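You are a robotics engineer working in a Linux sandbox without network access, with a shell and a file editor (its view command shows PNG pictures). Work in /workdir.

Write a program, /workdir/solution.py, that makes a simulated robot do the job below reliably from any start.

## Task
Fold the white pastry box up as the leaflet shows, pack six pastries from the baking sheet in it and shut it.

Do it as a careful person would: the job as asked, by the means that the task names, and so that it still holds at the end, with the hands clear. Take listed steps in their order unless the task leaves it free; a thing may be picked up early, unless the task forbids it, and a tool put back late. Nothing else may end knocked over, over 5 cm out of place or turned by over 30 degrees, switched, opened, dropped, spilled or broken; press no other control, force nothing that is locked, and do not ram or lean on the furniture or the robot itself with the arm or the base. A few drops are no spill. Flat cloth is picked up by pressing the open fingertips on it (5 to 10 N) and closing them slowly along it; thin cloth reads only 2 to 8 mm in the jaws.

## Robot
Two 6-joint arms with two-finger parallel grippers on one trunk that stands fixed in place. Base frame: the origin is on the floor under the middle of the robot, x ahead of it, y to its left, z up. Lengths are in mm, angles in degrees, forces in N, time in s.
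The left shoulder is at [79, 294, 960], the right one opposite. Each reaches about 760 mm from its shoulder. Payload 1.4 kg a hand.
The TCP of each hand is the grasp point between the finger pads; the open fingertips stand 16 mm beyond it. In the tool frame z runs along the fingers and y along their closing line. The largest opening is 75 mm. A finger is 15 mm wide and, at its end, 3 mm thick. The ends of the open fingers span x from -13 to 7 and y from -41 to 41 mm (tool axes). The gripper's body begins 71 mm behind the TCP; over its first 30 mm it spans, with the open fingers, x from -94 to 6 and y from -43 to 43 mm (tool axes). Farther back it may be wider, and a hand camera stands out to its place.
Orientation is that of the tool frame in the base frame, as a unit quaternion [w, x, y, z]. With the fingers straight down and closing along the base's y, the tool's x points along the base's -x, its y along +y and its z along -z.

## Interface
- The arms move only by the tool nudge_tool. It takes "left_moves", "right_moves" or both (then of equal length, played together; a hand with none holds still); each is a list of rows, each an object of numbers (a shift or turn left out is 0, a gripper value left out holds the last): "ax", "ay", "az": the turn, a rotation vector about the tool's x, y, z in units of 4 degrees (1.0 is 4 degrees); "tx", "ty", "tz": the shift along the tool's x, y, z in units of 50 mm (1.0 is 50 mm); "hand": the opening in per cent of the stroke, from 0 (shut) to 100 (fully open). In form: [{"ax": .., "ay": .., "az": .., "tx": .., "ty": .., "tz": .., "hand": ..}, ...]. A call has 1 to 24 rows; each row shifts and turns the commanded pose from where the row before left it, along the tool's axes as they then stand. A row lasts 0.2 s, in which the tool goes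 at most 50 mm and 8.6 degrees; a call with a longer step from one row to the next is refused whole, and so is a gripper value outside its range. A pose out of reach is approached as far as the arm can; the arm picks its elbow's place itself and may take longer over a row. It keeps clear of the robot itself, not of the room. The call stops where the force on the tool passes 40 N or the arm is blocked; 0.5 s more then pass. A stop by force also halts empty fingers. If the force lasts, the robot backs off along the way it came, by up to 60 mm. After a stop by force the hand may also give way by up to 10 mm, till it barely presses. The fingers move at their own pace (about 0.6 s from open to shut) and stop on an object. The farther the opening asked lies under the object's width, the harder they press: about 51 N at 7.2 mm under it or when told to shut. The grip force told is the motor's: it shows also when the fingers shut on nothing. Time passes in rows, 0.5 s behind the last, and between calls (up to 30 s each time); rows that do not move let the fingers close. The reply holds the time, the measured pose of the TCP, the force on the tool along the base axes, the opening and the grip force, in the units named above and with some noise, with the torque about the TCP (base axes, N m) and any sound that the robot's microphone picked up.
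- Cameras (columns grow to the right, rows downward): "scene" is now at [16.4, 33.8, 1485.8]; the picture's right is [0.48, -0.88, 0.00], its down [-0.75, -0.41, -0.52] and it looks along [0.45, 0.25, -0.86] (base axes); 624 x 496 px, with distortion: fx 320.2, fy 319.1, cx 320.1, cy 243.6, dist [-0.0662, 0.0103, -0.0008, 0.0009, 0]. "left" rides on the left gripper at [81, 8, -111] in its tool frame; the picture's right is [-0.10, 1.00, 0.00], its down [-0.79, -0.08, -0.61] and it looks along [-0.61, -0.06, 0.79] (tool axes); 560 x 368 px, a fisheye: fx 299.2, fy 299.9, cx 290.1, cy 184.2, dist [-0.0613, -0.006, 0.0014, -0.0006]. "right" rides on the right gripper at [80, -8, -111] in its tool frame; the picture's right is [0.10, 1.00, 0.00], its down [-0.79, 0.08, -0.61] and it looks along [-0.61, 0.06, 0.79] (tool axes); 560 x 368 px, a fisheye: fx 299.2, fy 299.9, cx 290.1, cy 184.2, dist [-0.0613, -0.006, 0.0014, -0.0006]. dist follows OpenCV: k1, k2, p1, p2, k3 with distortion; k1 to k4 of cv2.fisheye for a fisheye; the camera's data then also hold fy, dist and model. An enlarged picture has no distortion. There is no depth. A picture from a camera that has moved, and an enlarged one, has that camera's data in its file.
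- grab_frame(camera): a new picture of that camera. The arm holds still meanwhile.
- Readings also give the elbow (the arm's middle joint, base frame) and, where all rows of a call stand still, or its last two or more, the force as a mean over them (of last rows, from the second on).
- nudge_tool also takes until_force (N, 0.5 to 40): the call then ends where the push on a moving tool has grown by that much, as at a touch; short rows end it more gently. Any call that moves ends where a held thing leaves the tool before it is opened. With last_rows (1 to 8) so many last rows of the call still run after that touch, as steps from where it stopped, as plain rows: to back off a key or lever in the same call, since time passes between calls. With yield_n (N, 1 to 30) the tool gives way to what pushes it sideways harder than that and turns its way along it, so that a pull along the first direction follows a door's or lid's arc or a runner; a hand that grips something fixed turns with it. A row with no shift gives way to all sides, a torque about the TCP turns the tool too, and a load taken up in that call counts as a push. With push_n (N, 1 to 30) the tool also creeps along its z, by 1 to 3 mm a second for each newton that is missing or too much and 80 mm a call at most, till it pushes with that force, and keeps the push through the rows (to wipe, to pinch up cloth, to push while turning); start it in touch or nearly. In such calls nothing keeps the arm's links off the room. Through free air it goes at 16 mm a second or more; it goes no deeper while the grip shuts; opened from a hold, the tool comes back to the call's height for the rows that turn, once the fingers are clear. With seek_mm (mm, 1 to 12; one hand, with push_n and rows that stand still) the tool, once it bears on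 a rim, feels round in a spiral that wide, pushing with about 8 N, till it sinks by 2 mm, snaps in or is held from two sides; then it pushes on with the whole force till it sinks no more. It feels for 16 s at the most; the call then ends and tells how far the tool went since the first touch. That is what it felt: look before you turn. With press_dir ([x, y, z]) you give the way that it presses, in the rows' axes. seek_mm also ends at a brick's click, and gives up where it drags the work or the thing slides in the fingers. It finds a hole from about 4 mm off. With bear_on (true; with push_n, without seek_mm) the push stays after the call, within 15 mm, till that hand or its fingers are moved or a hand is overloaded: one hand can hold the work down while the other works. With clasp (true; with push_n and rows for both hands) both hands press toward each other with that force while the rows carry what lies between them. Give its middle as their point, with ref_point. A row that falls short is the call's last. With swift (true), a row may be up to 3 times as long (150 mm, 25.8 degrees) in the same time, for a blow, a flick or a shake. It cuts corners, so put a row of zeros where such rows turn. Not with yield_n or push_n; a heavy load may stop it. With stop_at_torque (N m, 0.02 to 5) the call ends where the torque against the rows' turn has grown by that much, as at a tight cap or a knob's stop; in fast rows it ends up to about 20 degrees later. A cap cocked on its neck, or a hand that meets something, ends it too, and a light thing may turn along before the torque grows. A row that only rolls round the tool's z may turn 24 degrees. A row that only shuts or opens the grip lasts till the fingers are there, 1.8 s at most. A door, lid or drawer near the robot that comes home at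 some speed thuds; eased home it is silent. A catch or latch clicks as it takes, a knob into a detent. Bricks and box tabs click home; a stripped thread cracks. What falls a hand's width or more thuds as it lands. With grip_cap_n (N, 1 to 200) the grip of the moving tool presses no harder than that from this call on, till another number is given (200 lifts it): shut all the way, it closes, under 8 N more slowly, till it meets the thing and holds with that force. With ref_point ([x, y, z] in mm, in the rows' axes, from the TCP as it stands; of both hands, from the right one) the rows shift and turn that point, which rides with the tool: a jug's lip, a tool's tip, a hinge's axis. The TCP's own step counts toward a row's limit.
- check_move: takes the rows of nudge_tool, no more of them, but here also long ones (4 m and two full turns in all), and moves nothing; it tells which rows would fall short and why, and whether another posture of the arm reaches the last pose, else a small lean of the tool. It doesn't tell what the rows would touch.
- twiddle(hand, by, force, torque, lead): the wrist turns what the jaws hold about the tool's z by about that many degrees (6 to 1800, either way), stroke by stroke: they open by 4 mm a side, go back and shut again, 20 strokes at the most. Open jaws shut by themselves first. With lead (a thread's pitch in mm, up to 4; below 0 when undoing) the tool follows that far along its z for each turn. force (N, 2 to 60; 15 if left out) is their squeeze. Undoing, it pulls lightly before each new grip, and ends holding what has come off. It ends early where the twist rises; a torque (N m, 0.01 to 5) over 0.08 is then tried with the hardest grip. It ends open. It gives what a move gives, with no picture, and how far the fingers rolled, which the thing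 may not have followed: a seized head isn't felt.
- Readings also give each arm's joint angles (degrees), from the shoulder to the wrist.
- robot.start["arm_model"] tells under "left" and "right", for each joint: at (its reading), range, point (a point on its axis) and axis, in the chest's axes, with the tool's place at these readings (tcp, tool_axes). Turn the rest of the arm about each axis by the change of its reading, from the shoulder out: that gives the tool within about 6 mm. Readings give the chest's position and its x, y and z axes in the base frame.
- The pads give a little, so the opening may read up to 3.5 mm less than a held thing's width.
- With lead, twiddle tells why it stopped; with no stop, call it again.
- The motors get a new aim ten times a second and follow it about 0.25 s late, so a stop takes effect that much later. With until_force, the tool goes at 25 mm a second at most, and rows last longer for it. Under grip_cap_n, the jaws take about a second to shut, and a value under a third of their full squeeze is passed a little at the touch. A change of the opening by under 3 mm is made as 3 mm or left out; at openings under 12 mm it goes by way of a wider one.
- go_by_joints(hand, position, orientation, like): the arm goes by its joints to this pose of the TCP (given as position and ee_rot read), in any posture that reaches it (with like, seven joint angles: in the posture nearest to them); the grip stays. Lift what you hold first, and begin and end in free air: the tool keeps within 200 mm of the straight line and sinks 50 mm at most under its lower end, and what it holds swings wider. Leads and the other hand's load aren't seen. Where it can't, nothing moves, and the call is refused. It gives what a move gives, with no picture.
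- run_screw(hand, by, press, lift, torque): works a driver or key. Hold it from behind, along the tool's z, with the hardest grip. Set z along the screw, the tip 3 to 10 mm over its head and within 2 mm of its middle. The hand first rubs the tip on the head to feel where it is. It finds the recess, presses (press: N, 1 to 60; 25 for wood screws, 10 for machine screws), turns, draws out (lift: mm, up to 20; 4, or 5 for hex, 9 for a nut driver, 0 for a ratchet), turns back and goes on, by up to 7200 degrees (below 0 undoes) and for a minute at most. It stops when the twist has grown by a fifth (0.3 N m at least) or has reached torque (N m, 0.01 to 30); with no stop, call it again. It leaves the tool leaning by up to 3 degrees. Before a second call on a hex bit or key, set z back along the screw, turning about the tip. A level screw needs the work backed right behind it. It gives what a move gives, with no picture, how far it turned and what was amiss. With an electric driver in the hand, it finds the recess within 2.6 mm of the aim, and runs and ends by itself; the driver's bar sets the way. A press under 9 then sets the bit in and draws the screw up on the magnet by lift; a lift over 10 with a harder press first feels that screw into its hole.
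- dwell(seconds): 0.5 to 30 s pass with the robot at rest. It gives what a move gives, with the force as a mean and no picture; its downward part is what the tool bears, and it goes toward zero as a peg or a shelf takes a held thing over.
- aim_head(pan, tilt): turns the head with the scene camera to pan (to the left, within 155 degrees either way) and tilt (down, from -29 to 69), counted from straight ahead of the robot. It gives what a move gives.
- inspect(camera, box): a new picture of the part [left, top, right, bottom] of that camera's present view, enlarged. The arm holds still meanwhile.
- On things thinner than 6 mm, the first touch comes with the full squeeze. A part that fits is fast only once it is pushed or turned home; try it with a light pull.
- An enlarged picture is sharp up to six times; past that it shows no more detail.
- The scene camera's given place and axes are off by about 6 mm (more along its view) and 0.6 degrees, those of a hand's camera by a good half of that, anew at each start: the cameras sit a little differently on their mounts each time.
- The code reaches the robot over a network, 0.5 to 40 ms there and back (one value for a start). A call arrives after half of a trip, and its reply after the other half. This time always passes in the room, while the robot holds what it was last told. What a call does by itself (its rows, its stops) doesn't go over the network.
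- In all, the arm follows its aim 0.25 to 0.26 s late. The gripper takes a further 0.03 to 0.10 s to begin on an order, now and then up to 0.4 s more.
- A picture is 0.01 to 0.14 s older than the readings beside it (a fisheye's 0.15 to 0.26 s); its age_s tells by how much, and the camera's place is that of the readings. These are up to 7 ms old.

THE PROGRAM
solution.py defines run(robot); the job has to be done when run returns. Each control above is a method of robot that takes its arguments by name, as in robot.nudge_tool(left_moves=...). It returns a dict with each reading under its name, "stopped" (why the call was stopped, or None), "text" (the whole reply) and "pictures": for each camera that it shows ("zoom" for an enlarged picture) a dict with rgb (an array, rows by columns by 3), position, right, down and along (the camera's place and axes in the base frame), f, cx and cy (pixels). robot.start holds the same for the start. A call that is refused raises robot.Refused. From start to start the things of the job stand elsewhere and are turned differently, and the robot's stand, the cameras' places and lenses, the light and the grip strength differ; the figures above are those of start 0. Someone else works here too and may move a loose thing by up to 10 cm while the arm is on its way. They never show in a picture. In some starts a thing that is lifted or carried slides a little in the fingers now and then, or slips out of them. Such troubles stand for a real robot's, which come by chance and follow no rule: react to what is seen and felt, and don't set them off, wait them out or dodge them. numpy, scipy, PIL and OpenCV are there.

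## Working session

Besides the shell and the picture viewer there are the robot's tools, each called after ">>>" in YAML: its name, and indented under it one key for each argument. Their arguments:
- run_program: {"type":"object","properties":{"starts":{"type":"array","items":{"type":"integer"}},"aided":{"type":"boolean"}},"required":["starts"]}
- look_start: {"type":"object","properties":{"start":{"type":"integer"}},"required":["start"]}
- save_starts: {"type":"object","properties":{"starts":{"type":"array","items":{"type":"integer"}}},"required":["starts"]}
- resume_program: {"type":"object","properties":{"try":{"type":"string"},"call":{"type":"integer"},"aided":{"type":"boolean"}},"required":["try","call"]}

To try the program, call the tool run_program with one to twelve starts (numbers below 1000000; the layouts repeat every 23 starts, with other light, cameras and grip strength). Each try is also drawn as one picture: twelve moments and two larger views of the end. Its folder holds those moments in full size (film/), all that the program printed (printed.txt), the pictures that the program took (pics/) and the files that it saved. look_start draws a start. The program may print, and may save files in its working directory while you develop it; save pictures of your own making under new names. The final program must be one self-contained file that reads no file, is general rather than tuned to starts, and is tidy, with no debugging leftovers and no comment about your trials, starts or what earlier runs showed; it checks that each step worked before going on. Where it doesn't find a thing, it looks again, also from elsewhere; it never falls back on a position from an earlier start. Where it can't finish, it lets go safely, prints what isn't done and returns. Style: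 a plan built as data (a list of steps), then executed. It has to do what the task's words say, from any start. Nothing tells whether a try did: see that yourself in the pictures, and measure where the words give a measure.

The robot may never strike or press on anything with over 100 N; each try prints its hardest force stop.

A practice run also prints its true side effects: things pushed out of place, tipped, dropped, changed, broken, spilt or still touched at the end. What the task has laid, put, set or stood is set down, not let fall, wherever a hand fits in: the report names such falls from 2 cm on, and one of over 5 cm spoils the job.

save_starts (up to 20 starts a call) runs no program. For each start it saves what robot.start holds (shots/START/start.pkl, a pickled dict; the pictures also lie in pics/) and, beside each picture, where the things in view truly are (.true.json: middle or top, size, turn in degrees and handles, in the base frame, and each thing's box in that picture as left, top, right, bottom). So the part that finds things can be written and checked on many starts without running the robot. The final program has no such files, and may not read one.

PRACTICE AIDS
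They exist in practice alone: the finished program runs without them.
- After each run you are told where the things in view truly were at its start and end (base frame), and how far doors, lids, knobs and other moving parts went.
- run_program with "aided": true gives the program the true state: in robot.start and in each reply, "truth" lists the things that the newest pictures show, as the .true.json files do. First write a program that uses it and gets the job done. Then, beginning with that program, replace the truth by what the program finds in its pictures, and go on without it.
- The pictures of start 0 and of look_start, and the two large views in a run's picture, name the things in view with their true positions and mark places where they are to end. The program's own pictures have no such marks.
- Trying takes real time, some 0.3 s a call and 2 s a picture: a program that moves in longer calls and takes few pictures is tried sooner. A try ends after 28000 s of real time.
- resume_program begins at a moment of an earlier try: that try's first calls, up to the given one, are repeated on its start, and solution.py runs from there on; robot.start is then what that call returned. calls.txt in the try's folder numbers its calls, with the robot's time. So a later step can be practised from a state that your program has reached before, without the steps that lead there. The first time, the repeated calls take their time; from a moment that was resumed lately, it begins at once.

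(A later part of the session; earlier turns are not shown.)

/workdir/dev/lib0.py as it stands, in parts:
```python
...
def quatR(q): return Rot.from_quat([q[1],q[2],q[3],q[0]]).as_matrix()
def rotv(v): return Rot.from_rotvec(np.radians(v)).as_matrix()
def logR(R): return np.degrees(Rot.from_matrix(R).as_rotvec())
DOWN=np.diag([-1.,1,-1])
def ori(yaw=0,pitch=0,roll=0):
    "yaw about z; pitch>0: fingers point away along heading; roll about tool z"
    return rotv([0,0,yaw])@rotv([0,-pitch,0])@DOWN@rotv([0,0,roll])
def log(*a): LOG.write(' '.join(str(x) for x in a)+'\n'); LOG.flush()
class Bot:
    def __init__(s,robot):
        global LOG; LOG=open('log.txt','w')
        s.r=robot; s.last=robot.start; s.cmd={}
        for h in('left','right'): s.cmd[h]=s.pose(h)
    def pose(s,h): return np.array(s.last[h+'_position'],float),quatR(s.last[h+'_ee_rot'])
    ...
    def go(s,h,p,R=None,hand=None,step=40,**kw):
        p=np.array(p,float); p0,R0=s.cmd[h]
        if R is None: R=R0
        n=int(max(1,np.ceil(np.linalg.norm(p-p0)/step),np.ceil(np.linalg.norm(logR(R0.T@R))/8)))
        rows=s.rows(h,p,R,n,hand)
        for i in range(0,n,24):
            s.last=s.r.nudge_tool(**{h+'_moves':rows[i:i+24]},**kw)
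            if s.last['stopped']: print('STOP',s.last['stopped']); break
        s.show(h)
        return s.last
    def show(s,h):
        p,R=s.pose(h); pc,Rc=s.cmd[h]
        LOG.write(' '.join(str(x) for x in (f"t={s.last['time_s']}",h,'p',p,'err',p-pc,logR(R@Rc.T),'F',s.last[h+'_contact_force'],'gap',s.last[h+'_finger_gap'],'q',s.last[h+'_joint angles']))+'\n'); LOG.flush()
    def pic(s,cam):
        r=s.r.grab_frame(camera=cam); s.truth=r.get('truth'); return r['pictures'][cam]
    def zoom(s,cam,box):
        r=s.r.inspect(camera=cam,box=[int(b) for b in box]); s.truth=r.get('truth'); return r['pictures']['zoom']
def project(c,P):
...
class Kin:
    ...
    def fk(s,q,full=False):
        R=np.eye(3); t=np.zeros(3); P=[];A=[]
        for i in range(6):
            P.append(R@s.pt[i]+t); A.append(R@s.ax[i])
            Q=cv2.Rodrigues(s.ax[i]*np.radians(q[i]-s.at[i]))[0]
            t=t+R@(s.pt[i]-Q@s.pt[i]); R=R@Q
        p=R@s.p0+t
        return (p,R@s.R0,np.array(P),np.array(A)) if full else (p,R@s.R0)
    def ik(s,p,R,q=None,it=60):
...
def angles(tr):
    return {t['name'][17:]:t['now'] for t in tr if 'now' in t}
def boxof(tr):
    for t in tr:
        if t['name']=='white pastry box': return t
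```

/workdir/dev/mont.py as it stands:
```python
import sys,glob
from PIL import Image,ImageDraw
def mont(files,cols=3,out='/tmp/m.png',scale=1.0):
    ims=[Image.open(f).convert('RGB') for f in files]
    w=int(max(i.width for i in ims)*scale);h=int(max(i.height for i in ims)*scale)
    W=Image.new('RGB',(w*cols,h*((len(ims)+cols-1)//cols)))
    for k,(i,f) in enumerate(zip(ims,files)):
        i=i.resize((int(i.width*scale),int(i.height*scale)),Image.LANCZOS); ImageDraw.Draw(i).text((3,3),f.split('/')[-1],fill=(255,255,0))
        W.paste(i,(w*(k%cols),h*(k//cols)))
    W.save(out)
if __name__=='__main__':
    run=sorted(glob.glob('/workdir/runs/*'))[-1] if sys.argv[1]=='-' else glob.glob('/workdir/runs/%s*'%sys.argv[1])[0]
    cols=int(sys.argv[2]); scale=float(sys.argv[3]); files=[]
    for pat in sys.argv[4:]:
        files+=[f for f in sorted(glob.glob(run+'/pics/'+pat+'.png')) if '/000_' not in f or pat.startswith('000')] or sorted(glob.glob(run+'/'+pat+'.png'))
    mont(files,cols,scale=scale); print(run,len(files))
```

```bash
cd /workdir/dev; cat > e2.py <<'E'
def run(robot):
    b=Bot(robot); b.show=lambda h:None
    sc=robot.start['pictures']['scene']
    bx=boxof(robot.start['truth']); B=rotv([0,0,bx['yaw']]); o=np.array(bx['centre'][:2]+[740.])
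    W=lambda u,v,z: o+B@np.array([u,v,z])
    def z(p,w=50):
        u=project(sc,p)[0]; c=b.zoom('scene',[u[0]-w,u[1]-w*.8,u[0]+w,u[1]+w*.8]); t=boxof(b.truth); a=angles(b.truth); return {k:v for k,v in a.items() if abs(v)>0.3},t['centre'],t['yaw'],t['tilt']
    hd=bx['yaw']+90
    off=[0,0,16]
    def tip(h,p,R,**k):
        b.go(h,np.array(p)-R@off,R,**k); pp,RR=b.pose(h); return B.T@(pp+RR@off-o),B.T@b.last[h+'_contact_force']
    RL=ori(hd)
    tip('left',W(-40,-20,40),RL,hand=100)
    tip('left',W(-40,-20,-55),RL,step=15)
    V=-25
    tilt,g,pre,st=60,100,30,4
    RR=rotv([0,0,hd])@rotv([tilt,0,0])@DOWN
    off=[0,-38*g/100,16]
    tip('right',W(148,V,50),RR,hand=g)
    log(*tip('right',W(148,V,-6),RR,step=20))
    log(*tip('right',W(133-pre,V,-6),RR,step=10))
    for u,zz in ((103,18),(103,26),(103,34),(103,40),(103,46),(103,52),(98,54),(90,52),(80,46),(70,40),(60,32),(120,30),(50,28),(120,30),(40,25),(120,30)):
        log((u,zz),*tip('right',W(u,V,zz),RR,step=st if u==103 else 10),*z(W(120,V,0)))
    robot.dwell(seconds=20); log(*z(W(120,V,0)))
E
cat lib0.py e2.py > ../solution.py
```

```text
(no output)
```

>>> run_program:
  starts: [14]
  aided: true

```text
start 14: the program ran to its end; ended at 52 s after 39 calls; force stops 0; side effects: bake box is still touched; picture: runs/012_start14/film.png
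truly, at the start (base frame, mm): white pastry box middle [467.0, 156.0, 741.0], turned -84.0 degrees; pastry middle [574.0, -159.0, 753.0], turned -93.0 degrees; white pastry box inside top [469.0, 156.0, 743.0], turned -84.0 degrees; pastry middle [468.0, -189.0, 753.0], turned -143.0 degrees; pastry middle [430.0, -257.0, 753.0], turned 101.0 degrees; pastry middle [506.0, -121.0, 753.0], turned 125.0 degrees; pastry middle [498.0, -295.0, 753.0], turned -166.0 degrees; pastry middle [536.0, -227.0, 753.0], turned 95.0 degrees; white pastry box inner wall middle [320.0, 140.0, 741.0], turned to 0.0 degrees (shut 90.0, open 0.0); white pastry box wall top middle [345.0, 142.0, 741.0], turned to -0.0 degrees (shut 90.0, open 0.0); white pastry box front wall middle [369.0, 145.0, 741.0], turned to -0.0 degrees (shut 90.0, open 0.0); white pastry box right front ear middle [381.0, 23.0, 741.0], turned to -0.0 degrees (shut 90.0, open 0.0); baking sheet middle [502.0, -208.0, 744.0], turned -119.0 degrees; white pastry box left front ear middle [354.0, 267.0, 741.0], turned to -0.0 degrees (shut 90.0, open 0.0); white pastry box right side middle [480.0, 33.0, 741.0], turned to 0.0 degrees (shut 90.0, open 0.0); white pastry box left side middle [454.0, 278.0, 741.0], turned to 0.0 degrees (shut 90.0, open 0.0)
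truly, at the end (base frame, mm): white pastry box middle [467.0, 156.0, 741.0], turned -84.0 degrees; pastry middle [574.0, -159.0, 753.0], turned -93.0 degrees; white pastry box inside top [469.0, 156.0, 743.0], turned -84.0 degrees; pastry middle [468.0, -189.0, 753.0], turned -143.0 degrees; pastry middle [430.0, -257.0, 753.0], turned 101.0 degrees; pastry middle [506.0, -121.0, 753.0], turned 125.0 degrees; pastry middle [498.0, -295.0, 753.0], turned -166.0 degrees; pastry middle [536.0, -227.0, 753.0], turned 95.0 degrees; white pastry box right side middle [481.0, 33.0, 741.0], turned to 0.0 degrees (shut 90.0, open 0.0); white pastry box left side middle [454.0, 278.0, 741.0], turned to 0.0 degrees (shut 90.0, open 0.0); white pastry box front wall middle [370.0, 145.0, 742.0], turned to 0.0 degrees (shut 90.0, open 0.0); white pastry box right front ear middle [381.0, 23.0, 742.0], turned to 0.0 degrees (shut 90.0, open 0.0); white pastry box wall top middle [345.0, 143.0, 742.0], turned to -0.0 degrees (shut 90.0, open 0.0); white pastry box left front ear middle [354.0, 267.0, 742.0], turned to 0.0 degrees (shut 90.0, open 0.0); white pastry box back wall middle [565.0, 166.0, 741.0], turned to 0.0 degrees (shut 90.0, open 0.0); white pastry box right back ear middle [578.0, 44.0, 742.0], turned to 0.0 degrees (shut 90.0, open 0.0)
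truly, parts that move: white pastry box inner wall turns from 90 (shut) to 0 (open) degrees: 0 at the start, 0 to 0 on the way, -0 at the end; white pastry box wall top turns from 90 (shut) to 0 (open) degrees: -0 at the start, -0 to -0 on the way, -0 at the end; white pastry box front wall turns from 90 (shut) to 0 (open) degrees: -0 at the start, -0 to -0 on the way, 0 at the end; white pastry box right front ear turns from 90 (shut) to 0 (open) degrees: -0 at the start, -0 to -0 on the way, 0 at the end; white pastry box left front ear turns from 90 (shut) to 0 (open) degrees: -0 at the start, -0 to -0 on the way, 0 at the end; white pastry box right side turns from 90 (shut) to 0 (open) degrees: 0 at the start, 0 to 6.9 on the way, 0 at the end; white pastry box left side turns from 90 (shut) to 0 (open) degrees: 0 at the start, 0 to 0 on the way, 0 at the end; white pastry box back wall turns from 90 (shut) to 0 (open) degrees: -0 at the start, -0 to -0 on the way, 0 at the end
```

```bash
cd /workdir/dev; cat $(ls -d ../runs/* | tail -1)/log.txt; python3 mont.py - 6 0.4 '*zoom'
```

```text
[147.7 -24.9   2.8] [ 2.6 -6.9  3.5]
[130.2 -18.    4.2] [12.6 -3.   7.1]
(103, 18) [130.3 -17.2   6. ] [7.6 3.  0. ] {} [467.0, 156.0, 741.0] -84.0 0
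(103, 26) [130.6 -17.    8.3] [ 6.2 -0.9 -0.6] {'right side': 2.3} [467.0, 156.0, 741.0] -84.0 0
(103, 34) [130.3 -16.9  12.5] [ 6.1  2.  -3.3] {'right side': 6.9} [467.0, 156.0, 741.0] -84.0 0
(103, 40) [105.  -28.8  30.9] [-1.3  4.4 -1.9] {} [467.0, 156.0, 741.0] -84.0 0
(103, 46) [103.8 -26.4  37.4] [-0.1 -0.9 -0.5] {} [467.0, 156.0, 741.0] -84.0 0
(103, 52) [104.  -26.2  44.4] [ 0.2 -0.9 -1.4] {} [467.0, 156.0, 741.0] -84.0 0
(98, 54) [101.  -26.8  46.5] [ 0.8 -1.   0.4] {} [467.0, 156.0, 741.0] -84.0 0
(90, 52) [ 91.1 -26.2  51.1] [ 2.7 -5.2  1. ] {} [467.0, 156.0, 741.0] -84.0 0
(80, 46) [ 82.1 -25.8  47.4] [ 0.6 -2.   0.4] {} [467.0, 156.0, 741.0] -84.0 0
(70, 40) [ 71.6 -26.2  42.1] [ 0.5 -1.3  2.1] {} [467.0, 156.0, 741.0] -84.0 0
(60, 32) [ 62.5 -26.4  33.6] [ 2.5 -6.   1.3] {} [467.0, 156.0, 741.0] -84.0 0
(120, 30) [118.6 -25.6  26.4] [-1.3  3.   0. ] {} [467.0, 156.0, 741.0] -84.0 0
(50, 28) [ 51.4 -26.4  30.3] [ 2.2 -7.   1.7] {} [467.0, 156.0, 741.0] -84.0 0
(120, 30) [118.6 -26.5  27. ] [-0.  -0.1  0.1] {} [467.0, 156.0, 741.0] -84.0 0
(40, 25) [ 41.3 -26.1  27.9] [ 1.9 -3.7  1. ] {} [467.0, 156.0, 741.0] -84.0 0
(120, 30) [120.3 -25.6  27.4] [ 0.1 -1.7 -0.4] {} [467.0, 156.0, 741.0] -84.0 0
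{} [467.0, 156.0, 741.0] -84.0 0
/workdir/runs/012_start14 17
```

View /tmp/m.png

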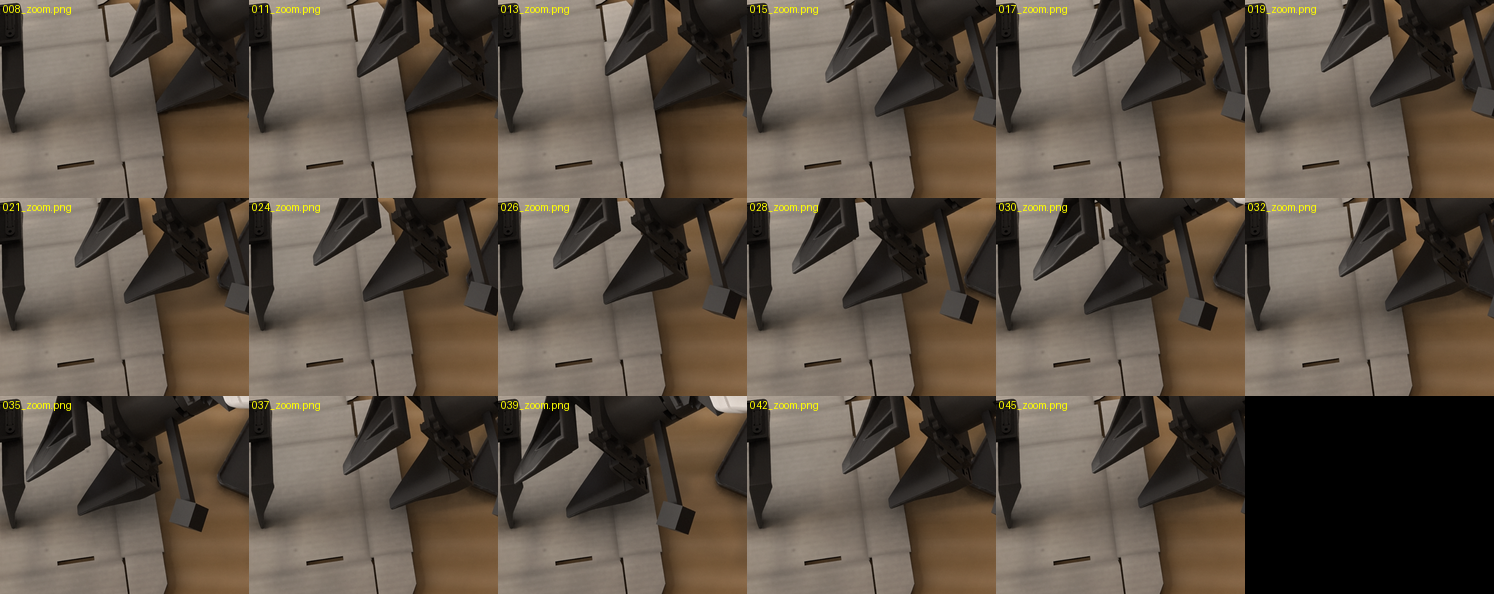

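```bash
cd /workdir/dev; python3 - <<'E'
s=open('lib0.py').read()
s=s.replace("        s.show(h)\n","        s.rec.append((h,s.cmd[h],{k:v for k,v in s.last.items() if k not in('text','pictures','truth')})); s.show(h)\n").replace("s.cmd={}","s.cmd={}; s.rec=[]")
open('lib0.py','w').write(s)
E
cat > e2.py <<'E'
def run(robot):
    b=Bot(robot); b.show=lambda h:None
    sc=robot.start['pictures']['scene']
    bx=boxof(robot.start['truth']); B=rotv([0,0,bx['yaw']]); o=np.array(bx['centre'][:2]+[740.])
    W=lambda u,v,z: o+B@np.array([u,v,z])
    def z(p,w=50):
        u=project(sc,p)[0]; c=b.zoom('scene',[u[0]-w,u[1]-w*.8,u[0]+w,u[1]+w*.8]); t=boxof(b.truth); a=angles(b.truth); return {k:v for k,v in a.items() if abs(v)>0.3},t['centre'],t['yaw'],t['tilt']
    hd=bx['yaw']+90
    off=[0,0,16]
    def tip(h,p,R,**k):
        b.go(h,np.array(p)-R@off,R,**k); pp,RR=b.pose(h); return B.T@(pp+RR@off-o),B.T@b.last[h+'_contact_force']
    RL=ori(hd)
    tip('left',W(-40,-20,40),RL,hand=100)
    tip('left',W(-40,-20,-70),RL,step=15)
    V=-25
    for tilt,pre in((60,48),(40,48),(20,48)):
        log('TILT',tilt)
        RR=rotv([0,0,hd])@rotv([tilt,0,0])@DOWN
        off=[0,-38,16]
        tip('right',W(140,V,50),RR,hand=100)
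        log(*tip('right',W(140,V,-4),RR,step=20))
        log(*tip('right',W(122,V,-1),RR,step=10))
        for u,zz in ((110,2),(133-pre,8),(133-pre,25),(133-pre,38),(130-pre,46),(127-pre,53),(122-pre,58)):
            r=z(W(120,V,0)) if 0 else None
            t=tip('right',W(u,V,zz),RR,step=10); r=z(W(120,V,0)); log((u,zz),*t,*r)
            if t[0][0]<110 and not r[0]: break
            if r[0].get('right side',0)>25: break
        tip('right',W(140,V,40),RR,step=10); r=z(W(120,V,0)); log('rest',*r)
        if r[0].get('right side',0)>5:
            tip('right',W(140,V,0),RR,step=10)
            for u,zz in ((120,2),(110,15),(100,25),(125,25),(85,30),(125,25),(70,30),(125,25),(55,28),(125,25),(45,25),(125,25)):
                log((u,zz),*tip('right',W(u,V,zz),RR,step=10),*z(W(120,V,0)))
            robot.dwell(seconds=20); log(*z(W(120,V,0)))
            break
    pickle.dump((b.rec,{k:v for k,v in robot.start.items() if k!='pictures'}),open('rec.pkl','wb'))
E
cat lib0.py e2.py > ../solution.py
```

```text
(no output)
```

>>> run_program:
  starts: [14]
  aided: true

```text
start 14: the program ran to its end; ended at 38 s after 53 calls; force stops 0; side effects: bake box is still touched; picture: runs/013_start14/film.png
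truly, at the start (base frame, mm): white pastry box middle [467.0, 156.0, 741.0], turned -84.0 degrees; pastry middle [574.0, -159.0, 753.0], turned -93.0 degrees; white pastry box inside top [469.0, 156.0, 743.0], turned -84.0 degrees; pastry middle [468.0, -189.0, 753.0], turned -143.0 degrees; pastry middle [430.0, -257.0, 753.0], turned 101.0 degrees; pastry middle [506.0, -121.0, 753.0], turned 125.0 degrees; pastry middle [498.0, -295.0, 753.0], turned -166.0 degrees; pastry middle [536.0, -227.0, 753.0], turned 95.0 degrees; white pastry box inner wall middle [320.0, 140.0, 741.0], turned to 0.0 degrees (shut 90.0, open 0.0); white pastry box wall top middle [345.0, 142.0, 741.0], turned to -0.0 degrees (shut 90.0, open 0.0); white pastry box front wall middle [369.0, 145.0, 741.0], turned to -0.0 degrees (shut 90.0, open 0.0); white pastry box right front ear middle [381.0, 23.0, 741.0], turned to -0.0 degrees (shut 90.0, open 0.0); baking sheet middle [502.0, -208.0, 744.0], turned -119.0 degrees; white pastry box left front ear middle [354.0, 267.0, 741.0], turned to -0.0 degrees (shut 90.0, open 0.0); white pastry box right side middle [480.0, 33.0, 741.0], turned to 0.0 degrees (shut 90.0, open 0.0); white pastry box left side middle [454.0, 278.0, 741.0], turned to 0.0 degrees (shut 90.0, open 0.0)
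truly, at the end (base frame, mm): white pastry box middle [467.0, 156.0, 741.0], turned -84.0 degrees; pastry middle [574.0, -159.0, 753.0], turned -93.0 degrees; white pastry box inside top [469.0, 157.0, 743.0], turned -84.0 degrees; pastry middle [468.0, -189.0, 753.0], turned -143.0 degrees; pastry middle [430.0, -257.0, 753.0], turned 101.0 degrees; pastry middle [506.0, -121.0, 753.0], turned 125.0 degrees; pastry middle [498.0, -295.0, 753.0], turned -166.0 degrees; pastry middle [536.0, -227.0, 753.0], turned 95.0 degrees; white pastry box right side middle [481.0, 34.0, 741.0], turned to -0.0 degrees (shut 90.0, open 0.0); white pastry box left side middle [454.0, 279.0, 742.0], turned to 0.0 degrees (shut 90.0, open 0.0); white pastry box front wall middle [370.0, 146.0, 741.0], turned to 0.0 degrees (shut 90.0, open 0.0); white pastry box right front ear middle [381.0, 23.0, 742.0], turned to 0.0 degrees (shut 90.0, open 0.0); white pastry box wall top middle [345.0, 143.0, 742.0], turned to -0.0 degrees (shut 90.0, open 0.0); white pastry box left front ear middle [354.0, 268.0, 742.0], turned to -0.0 degrees (shut 90.0, open 0.0); white pastry box back wall middle [565.0, 167.0, 741.0], turned to 0.0 degrees (shut 90.0, open 0.0); white pastry box right back ear middle [578.0, 45.0, 742.0], turned to 0.0 degrees (shut 90.0, open 0.0)
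truly, parts that move: white pastry box inner wall turns from 90 (shut) to 0 (open) degrees: 0 at the start, 0 to 0 on the way, -0 at the end; white pastry box wall top turns from 90 (shut) to 0 (open) degrees: -0 at the start, -0 to -0 on the way, -0 at the end; white pastry box front wall turns from 90 (shut) to 0 (open) degrees: -0 at the start, -0 to -0 on the way, 0 at the end; white pastry box right front ear turns from 90 (shut) to 0 (open) degrees: -0 at the start, -0 to -0 on the way, 0 at the end; white pastry box left front ear turns from 90 (shut) to 0 (open) degrees: -0 at the start, -0 to -0 on the way, -0 at the end; white pastry box right side turns from 90 (shut) to 0 (open) degrees: 0 at the start, 0 to 9.5 on the way, -0 at the end; white pastry box left side turns from 90 (shut) to 0 (open) degrees: 0 at the start, 0 to 0 on the way, 0 at the end; white pastry box back wall turns from 90 (shut) to 0 (open) degrees: -0 at the start, -0 to -0 on the way, 0 at the end
```

```bash
cd /workdir/dev; cat $(ls -d ../runs/* | tail -1)/log.txt; python3 mont.py - 7 0.35 '*zoom'
```

```text
TILT 60
[140.3 -24.8   3.3] [ 1.6 -4.8  3.1]
[132.5 -22.9   4. ] [ 4.  -2.7  5. ]
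(110, 2) [131.5 -19.    4.7] [ 8.3 -2.8  3.9] {} [467.0, 156.0, 741.0] -84.0 0
(85, 8) [129.  -18.7   5. ] [16.1 -4.6  6.8] {'right side': 0.7} [467.0, 156.0, 741.0] -84.0 0
(85, 25) [129.1 -18.2   6.6] [11.7 -0.5  0.7] {'right side': 0.6} [467.0, 156.0, 741.0] -84.0 0
(85, 38) [128.8 -17.5   8.9] [10.2  6.4 -2.8] {'right side': 2.1} [467.0, 156.0, 741.0] -84.0 0
(82, 46) [128.6 -17.4  11.3] [11.7 -0.3 -1.7] {'right side': 5.3} [467.0, 156.0, 741.0] -84.0 0
(79, 53) [128.3 -17.3  14.2] [11.9 -1.2 -1.9] {'right side': 8.9} [467.0, 156.0, 741.0] -84.0 0
(74, 58) [127.5 -17.2  15. ] [13.  -0.4 -1.7] {'right side': 9.5} [467.0, 156.0, 741.0] -84.0 0
rest {} [467.0, 156.0, 741.0] -84.0 0
TILT 40
[138.4 -24.    3.6] [ 3.5 -5.   4.6]
[132.3 -21.9   4.3] [ 3.4 -2.6  2.7]
(110, 2) [130.9 -18.7   4.6] [ 5.6 -3.8  2.8] {} [467.0, 156.0, 741.0] -84.0 0
(85, 8) [128.8 -13.6   5.1] [11.4 -3.6  3.8] {} [467.0, 156.0, 741.0] -84.0 0
(85, 25) [128.2 -17.9   7.7] [ 5.7  5.4 -1.2] {} [467.0, 156.0, 741.0] -84.0 0
(85, 38) [ 90.2 -31.1  26.9] [-0.4 -4.3  0.1] {'right side': 0.9} [467.0, 157.0, 741.0] -84.0 0
(82, 46) [ 84.  -26.5  38.7] [ 0.7 -1.5 -0.6] {'right side': 0.9} [467.0, 157.0, 741.0] -84.0 0
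(79, 53) [ 82.6 -25.7  46.8] [ 2.6 -6.5  0.4] {'right side': 0.9} [467.0, 157.0, 741.0] -84.0 0
(74, 58) [ 77.  -21.9  58.4] [-0.2  0.4  0.3] {'right side': 0.9} [467.0, 157.0, 741.0] -84.0 0
rest {'right side': 0.9} [467.0, 157.0, 741.0] -84.0 0
TILT 20
[140.  -23.1   3.6] [0.5 1.2 4. ]
[131.2 -22.6   3.9] [ 4.9 -8.4  1.5]
(110, 2) [121.5  -6.9  18.6] [ 6.  -2.6  5. ] {'right side': 0.7} [467.0, 156.0, 741.0] -84.0 0
(85, 8) [126.1 -16.7   5.2] [4.4 0.5 1.2] {'right side': 0.4} [467.0, 156.0, 741.0] -84.0 0
(85, 25) [114.2 -26.2  10.6] [-0.3 -0.2 -1. ] {'right side': 1.1} [467.0, 156.0, 741.0] -84.0 0
(85, 38) [106.7 -27.4  34.4] [-0.1  1.   1.1] {} [467.0, 156.0, 741.0] -84.0 0
rest {} [467.0, 156.0, 741.0] -84.0 0
/workdir/runs/013_start14 21
```

```bash
cd /workdir/dev; cat > v2.py <<'E'
from lib0 import *
rec,st=pickle.load(open('../runs/013_start14/rec.pkl','rb'))
K={h:Kin(st,h) for h in('left','right')}
D=[];T=[]
for h,(pc,Rc),r in rec:
    q=np.array(r[h+'_joint angles'])[[0,1,3,4,5,6]]
    p,R,P,A=K[h].fk(q,True)
    pm=np.array(r[h+'_position']); Rm=quatR(r[h+'_ee_rot'])
    qc,e=K[h].ik(pc,Rc,q); qm,e2=K[h].ik(pm,Rm,q)
    J=np.vstack([np.cross(A,p-P).T/1000,A.T])
    tau=-J.T@np.r_[r[h+'_contact_force'],r[h+'_wrist_torque']]
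    D.append(qc-qm);T.append(tau)
    if len(D)<18: print(h[0],'fkerr',p-pm,'dq',qc-qm,'tau',tau)
D=np.radians(D);T=np.array(T)
for j in range(6):
    k=D[:,j]@T[:,j]/(D[:,j]@D[:,j]); print(j,round(k,1),np.std(T[:,j]-k*D[:,j]).round(2))
E
python3 v2.py
```

```text
l fkerr [-0.3  0.3 -0.2] dq [-0.1  0.5 -0.  -0.6 -0.1 -0.1] tau [-0.2 -0.8 -1.6 -1.1  0.   0. ]
l fkerr [0.4 0.1 0.6] dq [  0.2   7.8   2.5 -11.    0.9   0.5] tau [ 0.5  9.6  3.2 -2.2  0.2  0.1]
r fkerr [-0.4 -0.1  0.1] dq [-0.   0.6 -0.3 -0.7 -0.7  0.3] tau [-1.   0.4 -0.7 -0.6  0.6 -0. ]
r fkerr [0.2 0.2 0.4] dq [-0.   1.1 -0.1 -1.1 -0.3 -0.1] tau [-0.7  0.5 -0.8 -0.7  0.6 -0.1]
r fkerr [0.  0.2 0.2] dq [ 1.2  1.  -0.3 -1.8 -0.1  0.5] tau [ 0.9  1.7  0.  -0.5  0.5 -0.1]
r fkerr [0.2 0.2 0.2] dq [ 2.4  1.1 -0.7 -2.4 -0.5  0.8] tau [ 2.7  0.9 -0.7 -0.7  0.   0.1]
r fkerr [ 0.4 -0.1  0.6] dq [ 4.5  1.2 -1.1 -6.2 -1.4  1.5] tau [ 5.6  1.5 -1.2 -1.4 -0.1  0.2]
r fkerr [-0.   0.2  0.2] dq [ 4.2 -0.5 -0.8 -4.9 -2.9  1.4] tau [ 4.8 -0.6 -1.2 -0.8 -0.9  0.3]
r fkerr [ 0.  -0.3 -0.1] dq [ 3.7 -1.3 -0.7 -4.3 -4.8  1.8] tau [ 6.2 -1.   0.   0.2 -1.8  0.4]
r fkerr [ 0.3 -0.3  0.5] dq [ 3.6 -1.3 -1.2 -4.3 -6.2  2.2] tau [ 4.9 -1.6 -1.8 -0.9 -1.3  0.5]
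r fkerr [-0.4  0.3  0.1] dq [ 3.7 -1.7 -1.1 -4.7 -6.7  2.6] tau [ 4.7 -1.8 -2.  -1.  -1.3  0.6]
r fkerr [ 0.3 -0.2  0.3] dq [ 4.  -1.6 -1.8 -4.6 -7.2  3. ] tau [ 5.4 -1.7 -1.9 -0.9 -1.4  0.6]
r fkerr [-0.1 -0.2  0. ] dq [-0.2 -0.4  0.3 -0.1 -0.3 -0.1] tau [ 0.  -0.5 -0.2  0.  -0.2  0. ]
r fkerr [ 0.2 -0.1  0.7] dq [ 0.1  0.6 -0.3  0.3  0.5  0.3] tau [ 1.   0.1  0.6  0.5 -0.3  0.1]
r fkerr [ 0.  -0.   0.1] dq [ 0.   1.  -0.3 -0.   0.4 -0. ] tau [ 0.   1.1 -0.7 -1.1  0.4  0. ]
r fkerr [-0.5  0.4  0.6] dq [ 1.   1.3 -1.  -0.5 -0.4  0.5] tau [ 0.6  0.6 -0.5 -0.7  0.   0.1]
r fkerr [ 0.1 -0.4  0.1] dq [ 1.8  1.4 -1.3 -1.2 -1.9  1. ] tau [ 1.3  0.4 -1.  -1.1 -0.2  0.2]
0 67.1 0.91
1 31.5 1.47
2 2.9 1.14
3 9.1 0.8
4 12.1 0.3
5 7.5 0.14
```

```bash
cd /workdir/dev; cat > v2.py <<'E'
from lib0 import *
rec,st=pickle.load(open('../runs/013_start14/rec.pkl','rb'))
K={h:Kin(st,h) for h in('left','right')}
KP=np.array([80,80,80,10,10,10.]); SG=np.array([.7,1,1,.1,.1,.1]); B=rotv([0,0,-84])
np.set_printoptions(precision=2)
for h,(pc,Rc),r in rec[:22]:
    q=np.array(r[h+'_joint angles'])[[0,1,3,4,5,6]]
    p,R,P,A=K[h].fk(q,True)
    pm=np.array(r[h+'_position']); Rm=quatR(r[h+'_ee_rot'])
    qc,e=K[h].ik(pc,Rc,q); qm,e2=K[h].ik(pm,Rm,q)
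    t=p+R@([0,-38,16] if h=='right' else [0,0,16])
    J=np.cross(A,t-P)/1000; tau=KP*np.radians(qc-qm)
    F=np.linalg.lstsq(J/SG[:,None],tau/SG,rcond=None)[0]
    print(h[0],'push',B.T@F,'res',tau-J@F, 'rot',B.T@logR(Rm@Rc.T))
E
python3 v2.py
```

```text
l push [ 0.16  0.13 -1.35] res [-0.2   0.18 -0.24  0.   -0.01 -0.02] rot [-0.11  0.12 -0.04]
l push [  2.44   1.75 -28.88] res [-0.39  0.38 -0.53  0.   -0.02 -0.01] rot [-0.95 -0.64 -0.27]
r push [-0.88  0.26  0.31] res [-0.36  1.09 -0.25 -0.01 -0.02  0.03] rot [ 0.06 -0.71 -0.1 ]
r push [-1.49  0.55 -0.61] res [-0.53  1.45  0.   -0.02 -0.05 -0.  ] rot [-0.07 -0.29 -0.14]
r push [-4.69  0.7  -2.43] res [-0.15  0.62 -0.35 -0.01  0.01  0.1 ] rot [-0.7  -0.42 -0.98]
r push [-7.96  0.65 -3.93] res [ 0.07  0.25 -0.96  0.01  0.04  0.12] rot [-1.06 -1.07 -2.24]
r push [-15.5    2.3   -6.88] res [ 0.22 -0.16 -0.94  0.02  0.08  0.19] rot [-4.03 -3.18 -4.43]
r push [-12.84   1.38  -4.04] res [ 0.67 -1.5  -0.36  0.03  0.08  0.09] rot [-3.82 -4.47 -4.86]
r push [-10.93   0.69  -0.97] res [ 0.61 -1.49  0.15  0.02  0.07  0.05] rot [-3.09 -6.1  -5.06]
r push [-10.73   0.29   0.57] res [ 0.44 -0.85 -0.27  0.02  0.05  0.05] rot [-2.73 -7.51 -5.44]
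r push [-11.07   0.35   1.06] res [ 0.47 -1.01  0.    0.01  0.07  0.09] rot [-2.82 -8.17 -5.54]
r push [-11.38   0.06   1.34] res [ 0.61 -0.87 -0.91  0.03  0.09  0.12] rot [-2.77 -8.79 -5.85]
r push [0.47 0.06 0.69] res [-0.01 -0.24  0.56 -0.01 -0.01 -0.02] rot [-0.12 -0.29  0.02]
r push [-0.04 -0.22 -0.91] res [ 0.03  0.31 -0.65  0.    0.02  0.06] rot [0.6  0.65 0.26]
r push [-0.49 -0.03 -1.59] res [-0.2   0.64 -0.77  0.   -0.01  0.02] rot [0.42 0.62 0.08]
r push [-2.51 -0.36 -2.73] res [ 0.26  0.61 -1.92  0.02  0.04  0.07] rot [ 0.3  -0.46 -0.75]
r push [-4.51 -0.59 -3.2 ] res [ 0.34  0.67 -2.21  0.02  0.05  0.08] rot [ 0.41 -2.07 -1.55]
r push [-8.82 -0.63 -4.18] res [ 0.3   0.55 -1.73  0.01  0.05  0.1 ] rot [ 0.24 -5.94 -3.14]
r push [-6.9  -0.98 -0.33] res [ 0.57  0.36 -1.91  0.02  0.05  0.05] rot [-0.34 -6.6  -2.94]
r push [-0.52  0.55  2.52] res [-0.44  0.12  0.93 -0.02  0.01  0.15] rot [-0.69 -2.08  0.8 ]
r push [ 0.27 -0.05  1.7 ] res [-0.07 -0.05  0.31 -0.    0.01  0.04] rot [-0.09 -0.91  0.24]
r push [ 0.08 -0.26  1.17] res [ 0.08  0.18 -0.59  0.01  0.01  0.03] rot [-0.06 -0.8  -0.02]
```

```bash
cd /workdir/dev; cat >> lib0.py <<'E'
def loadpic(path):
    c=json.load(open(path+'.json')); c={k:(np.array(v) if isinstance(v,list) else v) for k,v in c.items()}
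    c['rgb']=cv2.imread(path+'.png')[...,::-1].copy(); return c
def rectify(c,o,yaw,us,vs):
    B=rotv([0,0,yaw]); U,V=np.meshgrid(us,vs)
    P=np.stack([U.ravel(),V.ravel(),0*U.ravel()],-1)@B.T+o
    uv=project(c,P).astype(np.float32).reshape(*U.shape,2)
    return cv2.remap(c['rgb'],uv[...,0],uv[...,1],cv2.INTER_CUBIC)
E
cat > v3.py <<'E'
from lib0 import *
S=3.5
us=np.arange(-160,160,1/S); vs=np.arange(-190,330,1/S)
out=None
for k in (10,11,12):
    c=loadpic(f'../runs/004_start0/pics/{k:03d}_zoom')
    im=rectify(c,np.array([367,307,743.]),-105.6,us,vs)
    out=im if out is None else np.where((cv2.erode(im.min(2),np.ones((9,9)))>0)[...,None],im,out)
im=np.ascontiguousarray(np.clip((out.astype(float)-40)*2,0,255).astype(np.uint8).transpose(1,0,2))
for u in range(-160,160,20):
    y=int((u+160)*S); cv2.line(im,(0,y),(im.shape[1],y),(255,0,0) if u==0 else(0,160,0),1); cv2.putText(im,str(u),(0,y-2),0,.45,(0,0,255))
for v in range(-180,330,20):
    x=int((v+190)*S); cv2.line(im,(x,0),(x,im.shape[0]),(255,0,0) if v==0 else(0,160,0),1); cv2.putText(im,str(v),(x+2,14),0,.45,(0,0,255))
cv2.imwrite('/tmp/m.png',im[...,::-1])
E
python3 v3.py; python3 - <<'E'
import json,glob,numpy as np,collections
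D=collections.defaultdict(list)
for s in range(23):
    th={}
    for c in ['scene','left','right']:
        for t in json.load(open(f'/workdir/shots/{s}/pics/000_{c}.true.json'))['things']: th[t['name']]=t
    b=th['white pastry box']; a=np.radians(b['yaw']); B=np.array([[np.cos(a),np.sin(a)],[-np.sin(a),np.cos(a)]])
    for n,t in th.items():
        if 'pivot' in t: D[n].append(np.r_[B@(np.array(t['pivot'][:2])-b['centre'][:2]),B@(np.array(t['centre'][:2])-b['centre'][:2])])
for n in sorted(D): print(n[17:],len(D[n]),np.mean(D[n],0).round(1))
E
```

```text
back wall 14 [-0.1 76.6 -0.1 98.4]
front wall 22 [  0.1 -76.8   0.2 -98.3]
inner wall 20 [   0.3 -126.6    0.4 -147.8]
left back ear 9 [-123.9   72.8 -123.1   97.3]
left front ear 16 [-123.6  -73.3 -122.7 -100.6]
left lid wing 3 [ -97.5  191.1 -113.5  194.2]
left side 15 [-1.013e+02 -2.000e-01 -1.231e+02 -1.000e-01]
lid 2 [ -0.3 119.9  -0.2 191.4]
lid flap 2 [-1.000e-01  2.630e+02  4.000e-01  2.804e+02]
right back ear 7 [123.6  73.3 122.9  97.6]
right front ear 18 [ 123.8  -73.3  123.2 -100.3]
right lid wing 3 [ 96.6 191.9 112.9 194.4]
right side 15 [ 1.016e+02  0.000e+00  1.232e+02 -1.000e-01]
wall top 21 [   0.2 -119.7    0.3 -123.3]
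```

View /tmp/m.png

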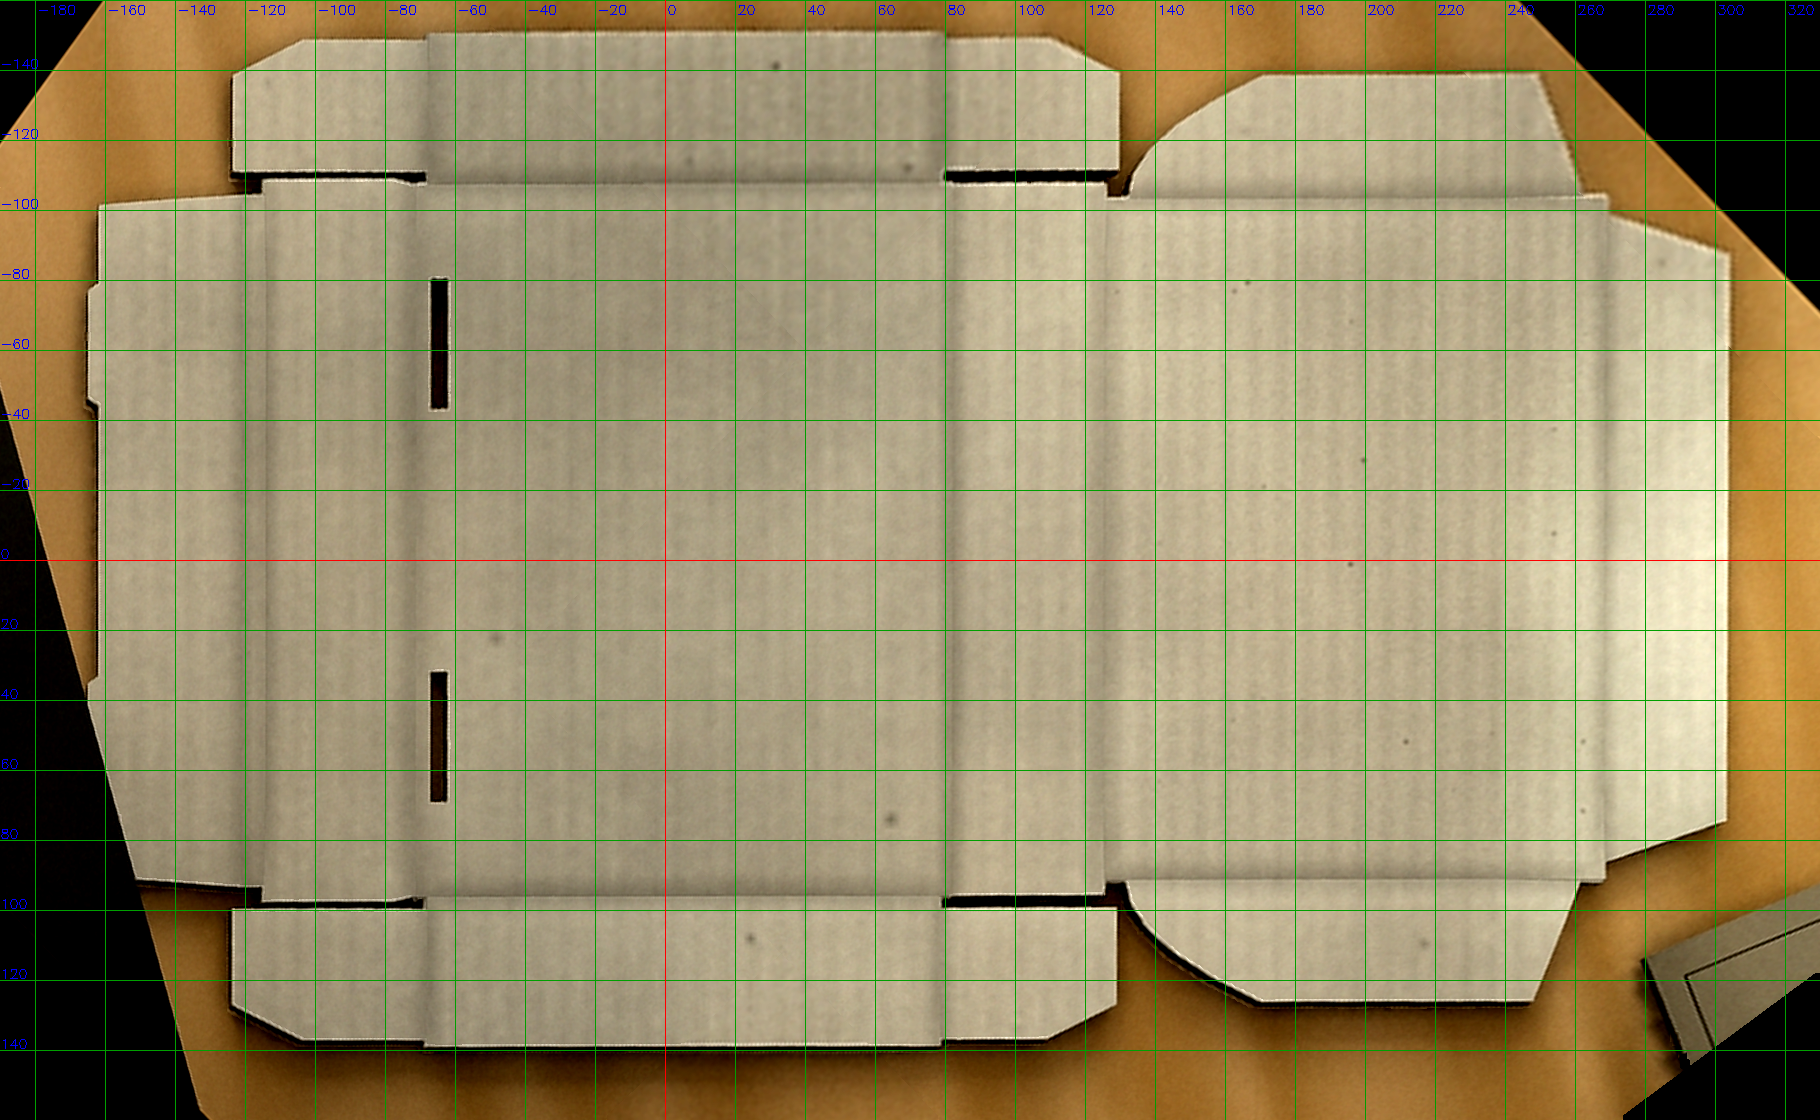

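```bash
cd /workdir/dev; cat > e3.py <<'E'
def run(robot):
    b=Bot(robot); b.show=lambda h:None
    bx=boxof(robot.start['truth']); B=rotv([0,0,bx['yaw']]); o=np.array(bx['centre'][:2]+[740.])
    rng=np.random.default_rng(1); out=[]
    K={h:Kin(robot.start,h) for h in('left','right')}
    park={'left':[230,520,980],'right':[230,-450,980]}
    b.go('left',park['left'],ori(0)); b.go('right',park['right'],ori(0))
    sc=b.pic('scene'); out.append(('scene',sc,None))
    P=project(sc,[o+B@[u,v,0] for u in(-150,150) for v in(-175,300)]); lo,hi=P.min(0),P.max(0)
    out.append(('zoom',b.zoom('scene',[*lo,*hi]),None))
    for h,sg in(('left',1),('right',-1)):
        n=0; q=K[h].at; b.go(h,o+[0,0,200],ori(-sg*30,20))
        while n<26:
            t=o+B@[rng.uniform(-130,130),rng.uniform(-120,120),rng.uniform(50,130)]
            az=np.degrees(np.arctan2(t[1]-sg*300,t[0]-60))
            R=rotv([0,0,az+rng.uniform(-60,60)])@rotv([rng.uniform(-55,55),0,0])@ori(0,rng.uniform(-10,35))
            p=t-R@[0,0,16]; q2,e=K[h].ik(p,R,q)
            if e>1 or (np.minimum(q2-K[h].rng[:,0],K[h].rng[:,1]-q2)<12).any(): continue
            cam=p+R@[81,0,-111]; al=R@[-.61,0,.79]
            if cam[2]<800 or cam[0]<230 or al[2]>-.5: continue
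            hit=B.T@(cam+al*(740-cam[2])/al[2]-o)
            if abs(hit[0])>130 or not -150<hit[1]<200: continue
            b.go(h,p,R); q=q2; n+=1
            robot.dwell(seconds=0.5)
            r=robot.grab_frame(camera=h)
            out.append((h,r['pictures'][h],{k:v for k,v in b.last.items() if k not in('text','pictures','truth')},b.cmd[h]))
        b.go(h,o+[0,0,200],ori(-sg*30,20)); b.go(h,park[h],ori(0))
    pickle.dump((out,{k:v for k,v in robot.start.items() if k!='pictures'}),open('cal.pkl','wb'))
E
cat lib0.py e3.py > ../solution.py
```

```text
(no output)
```

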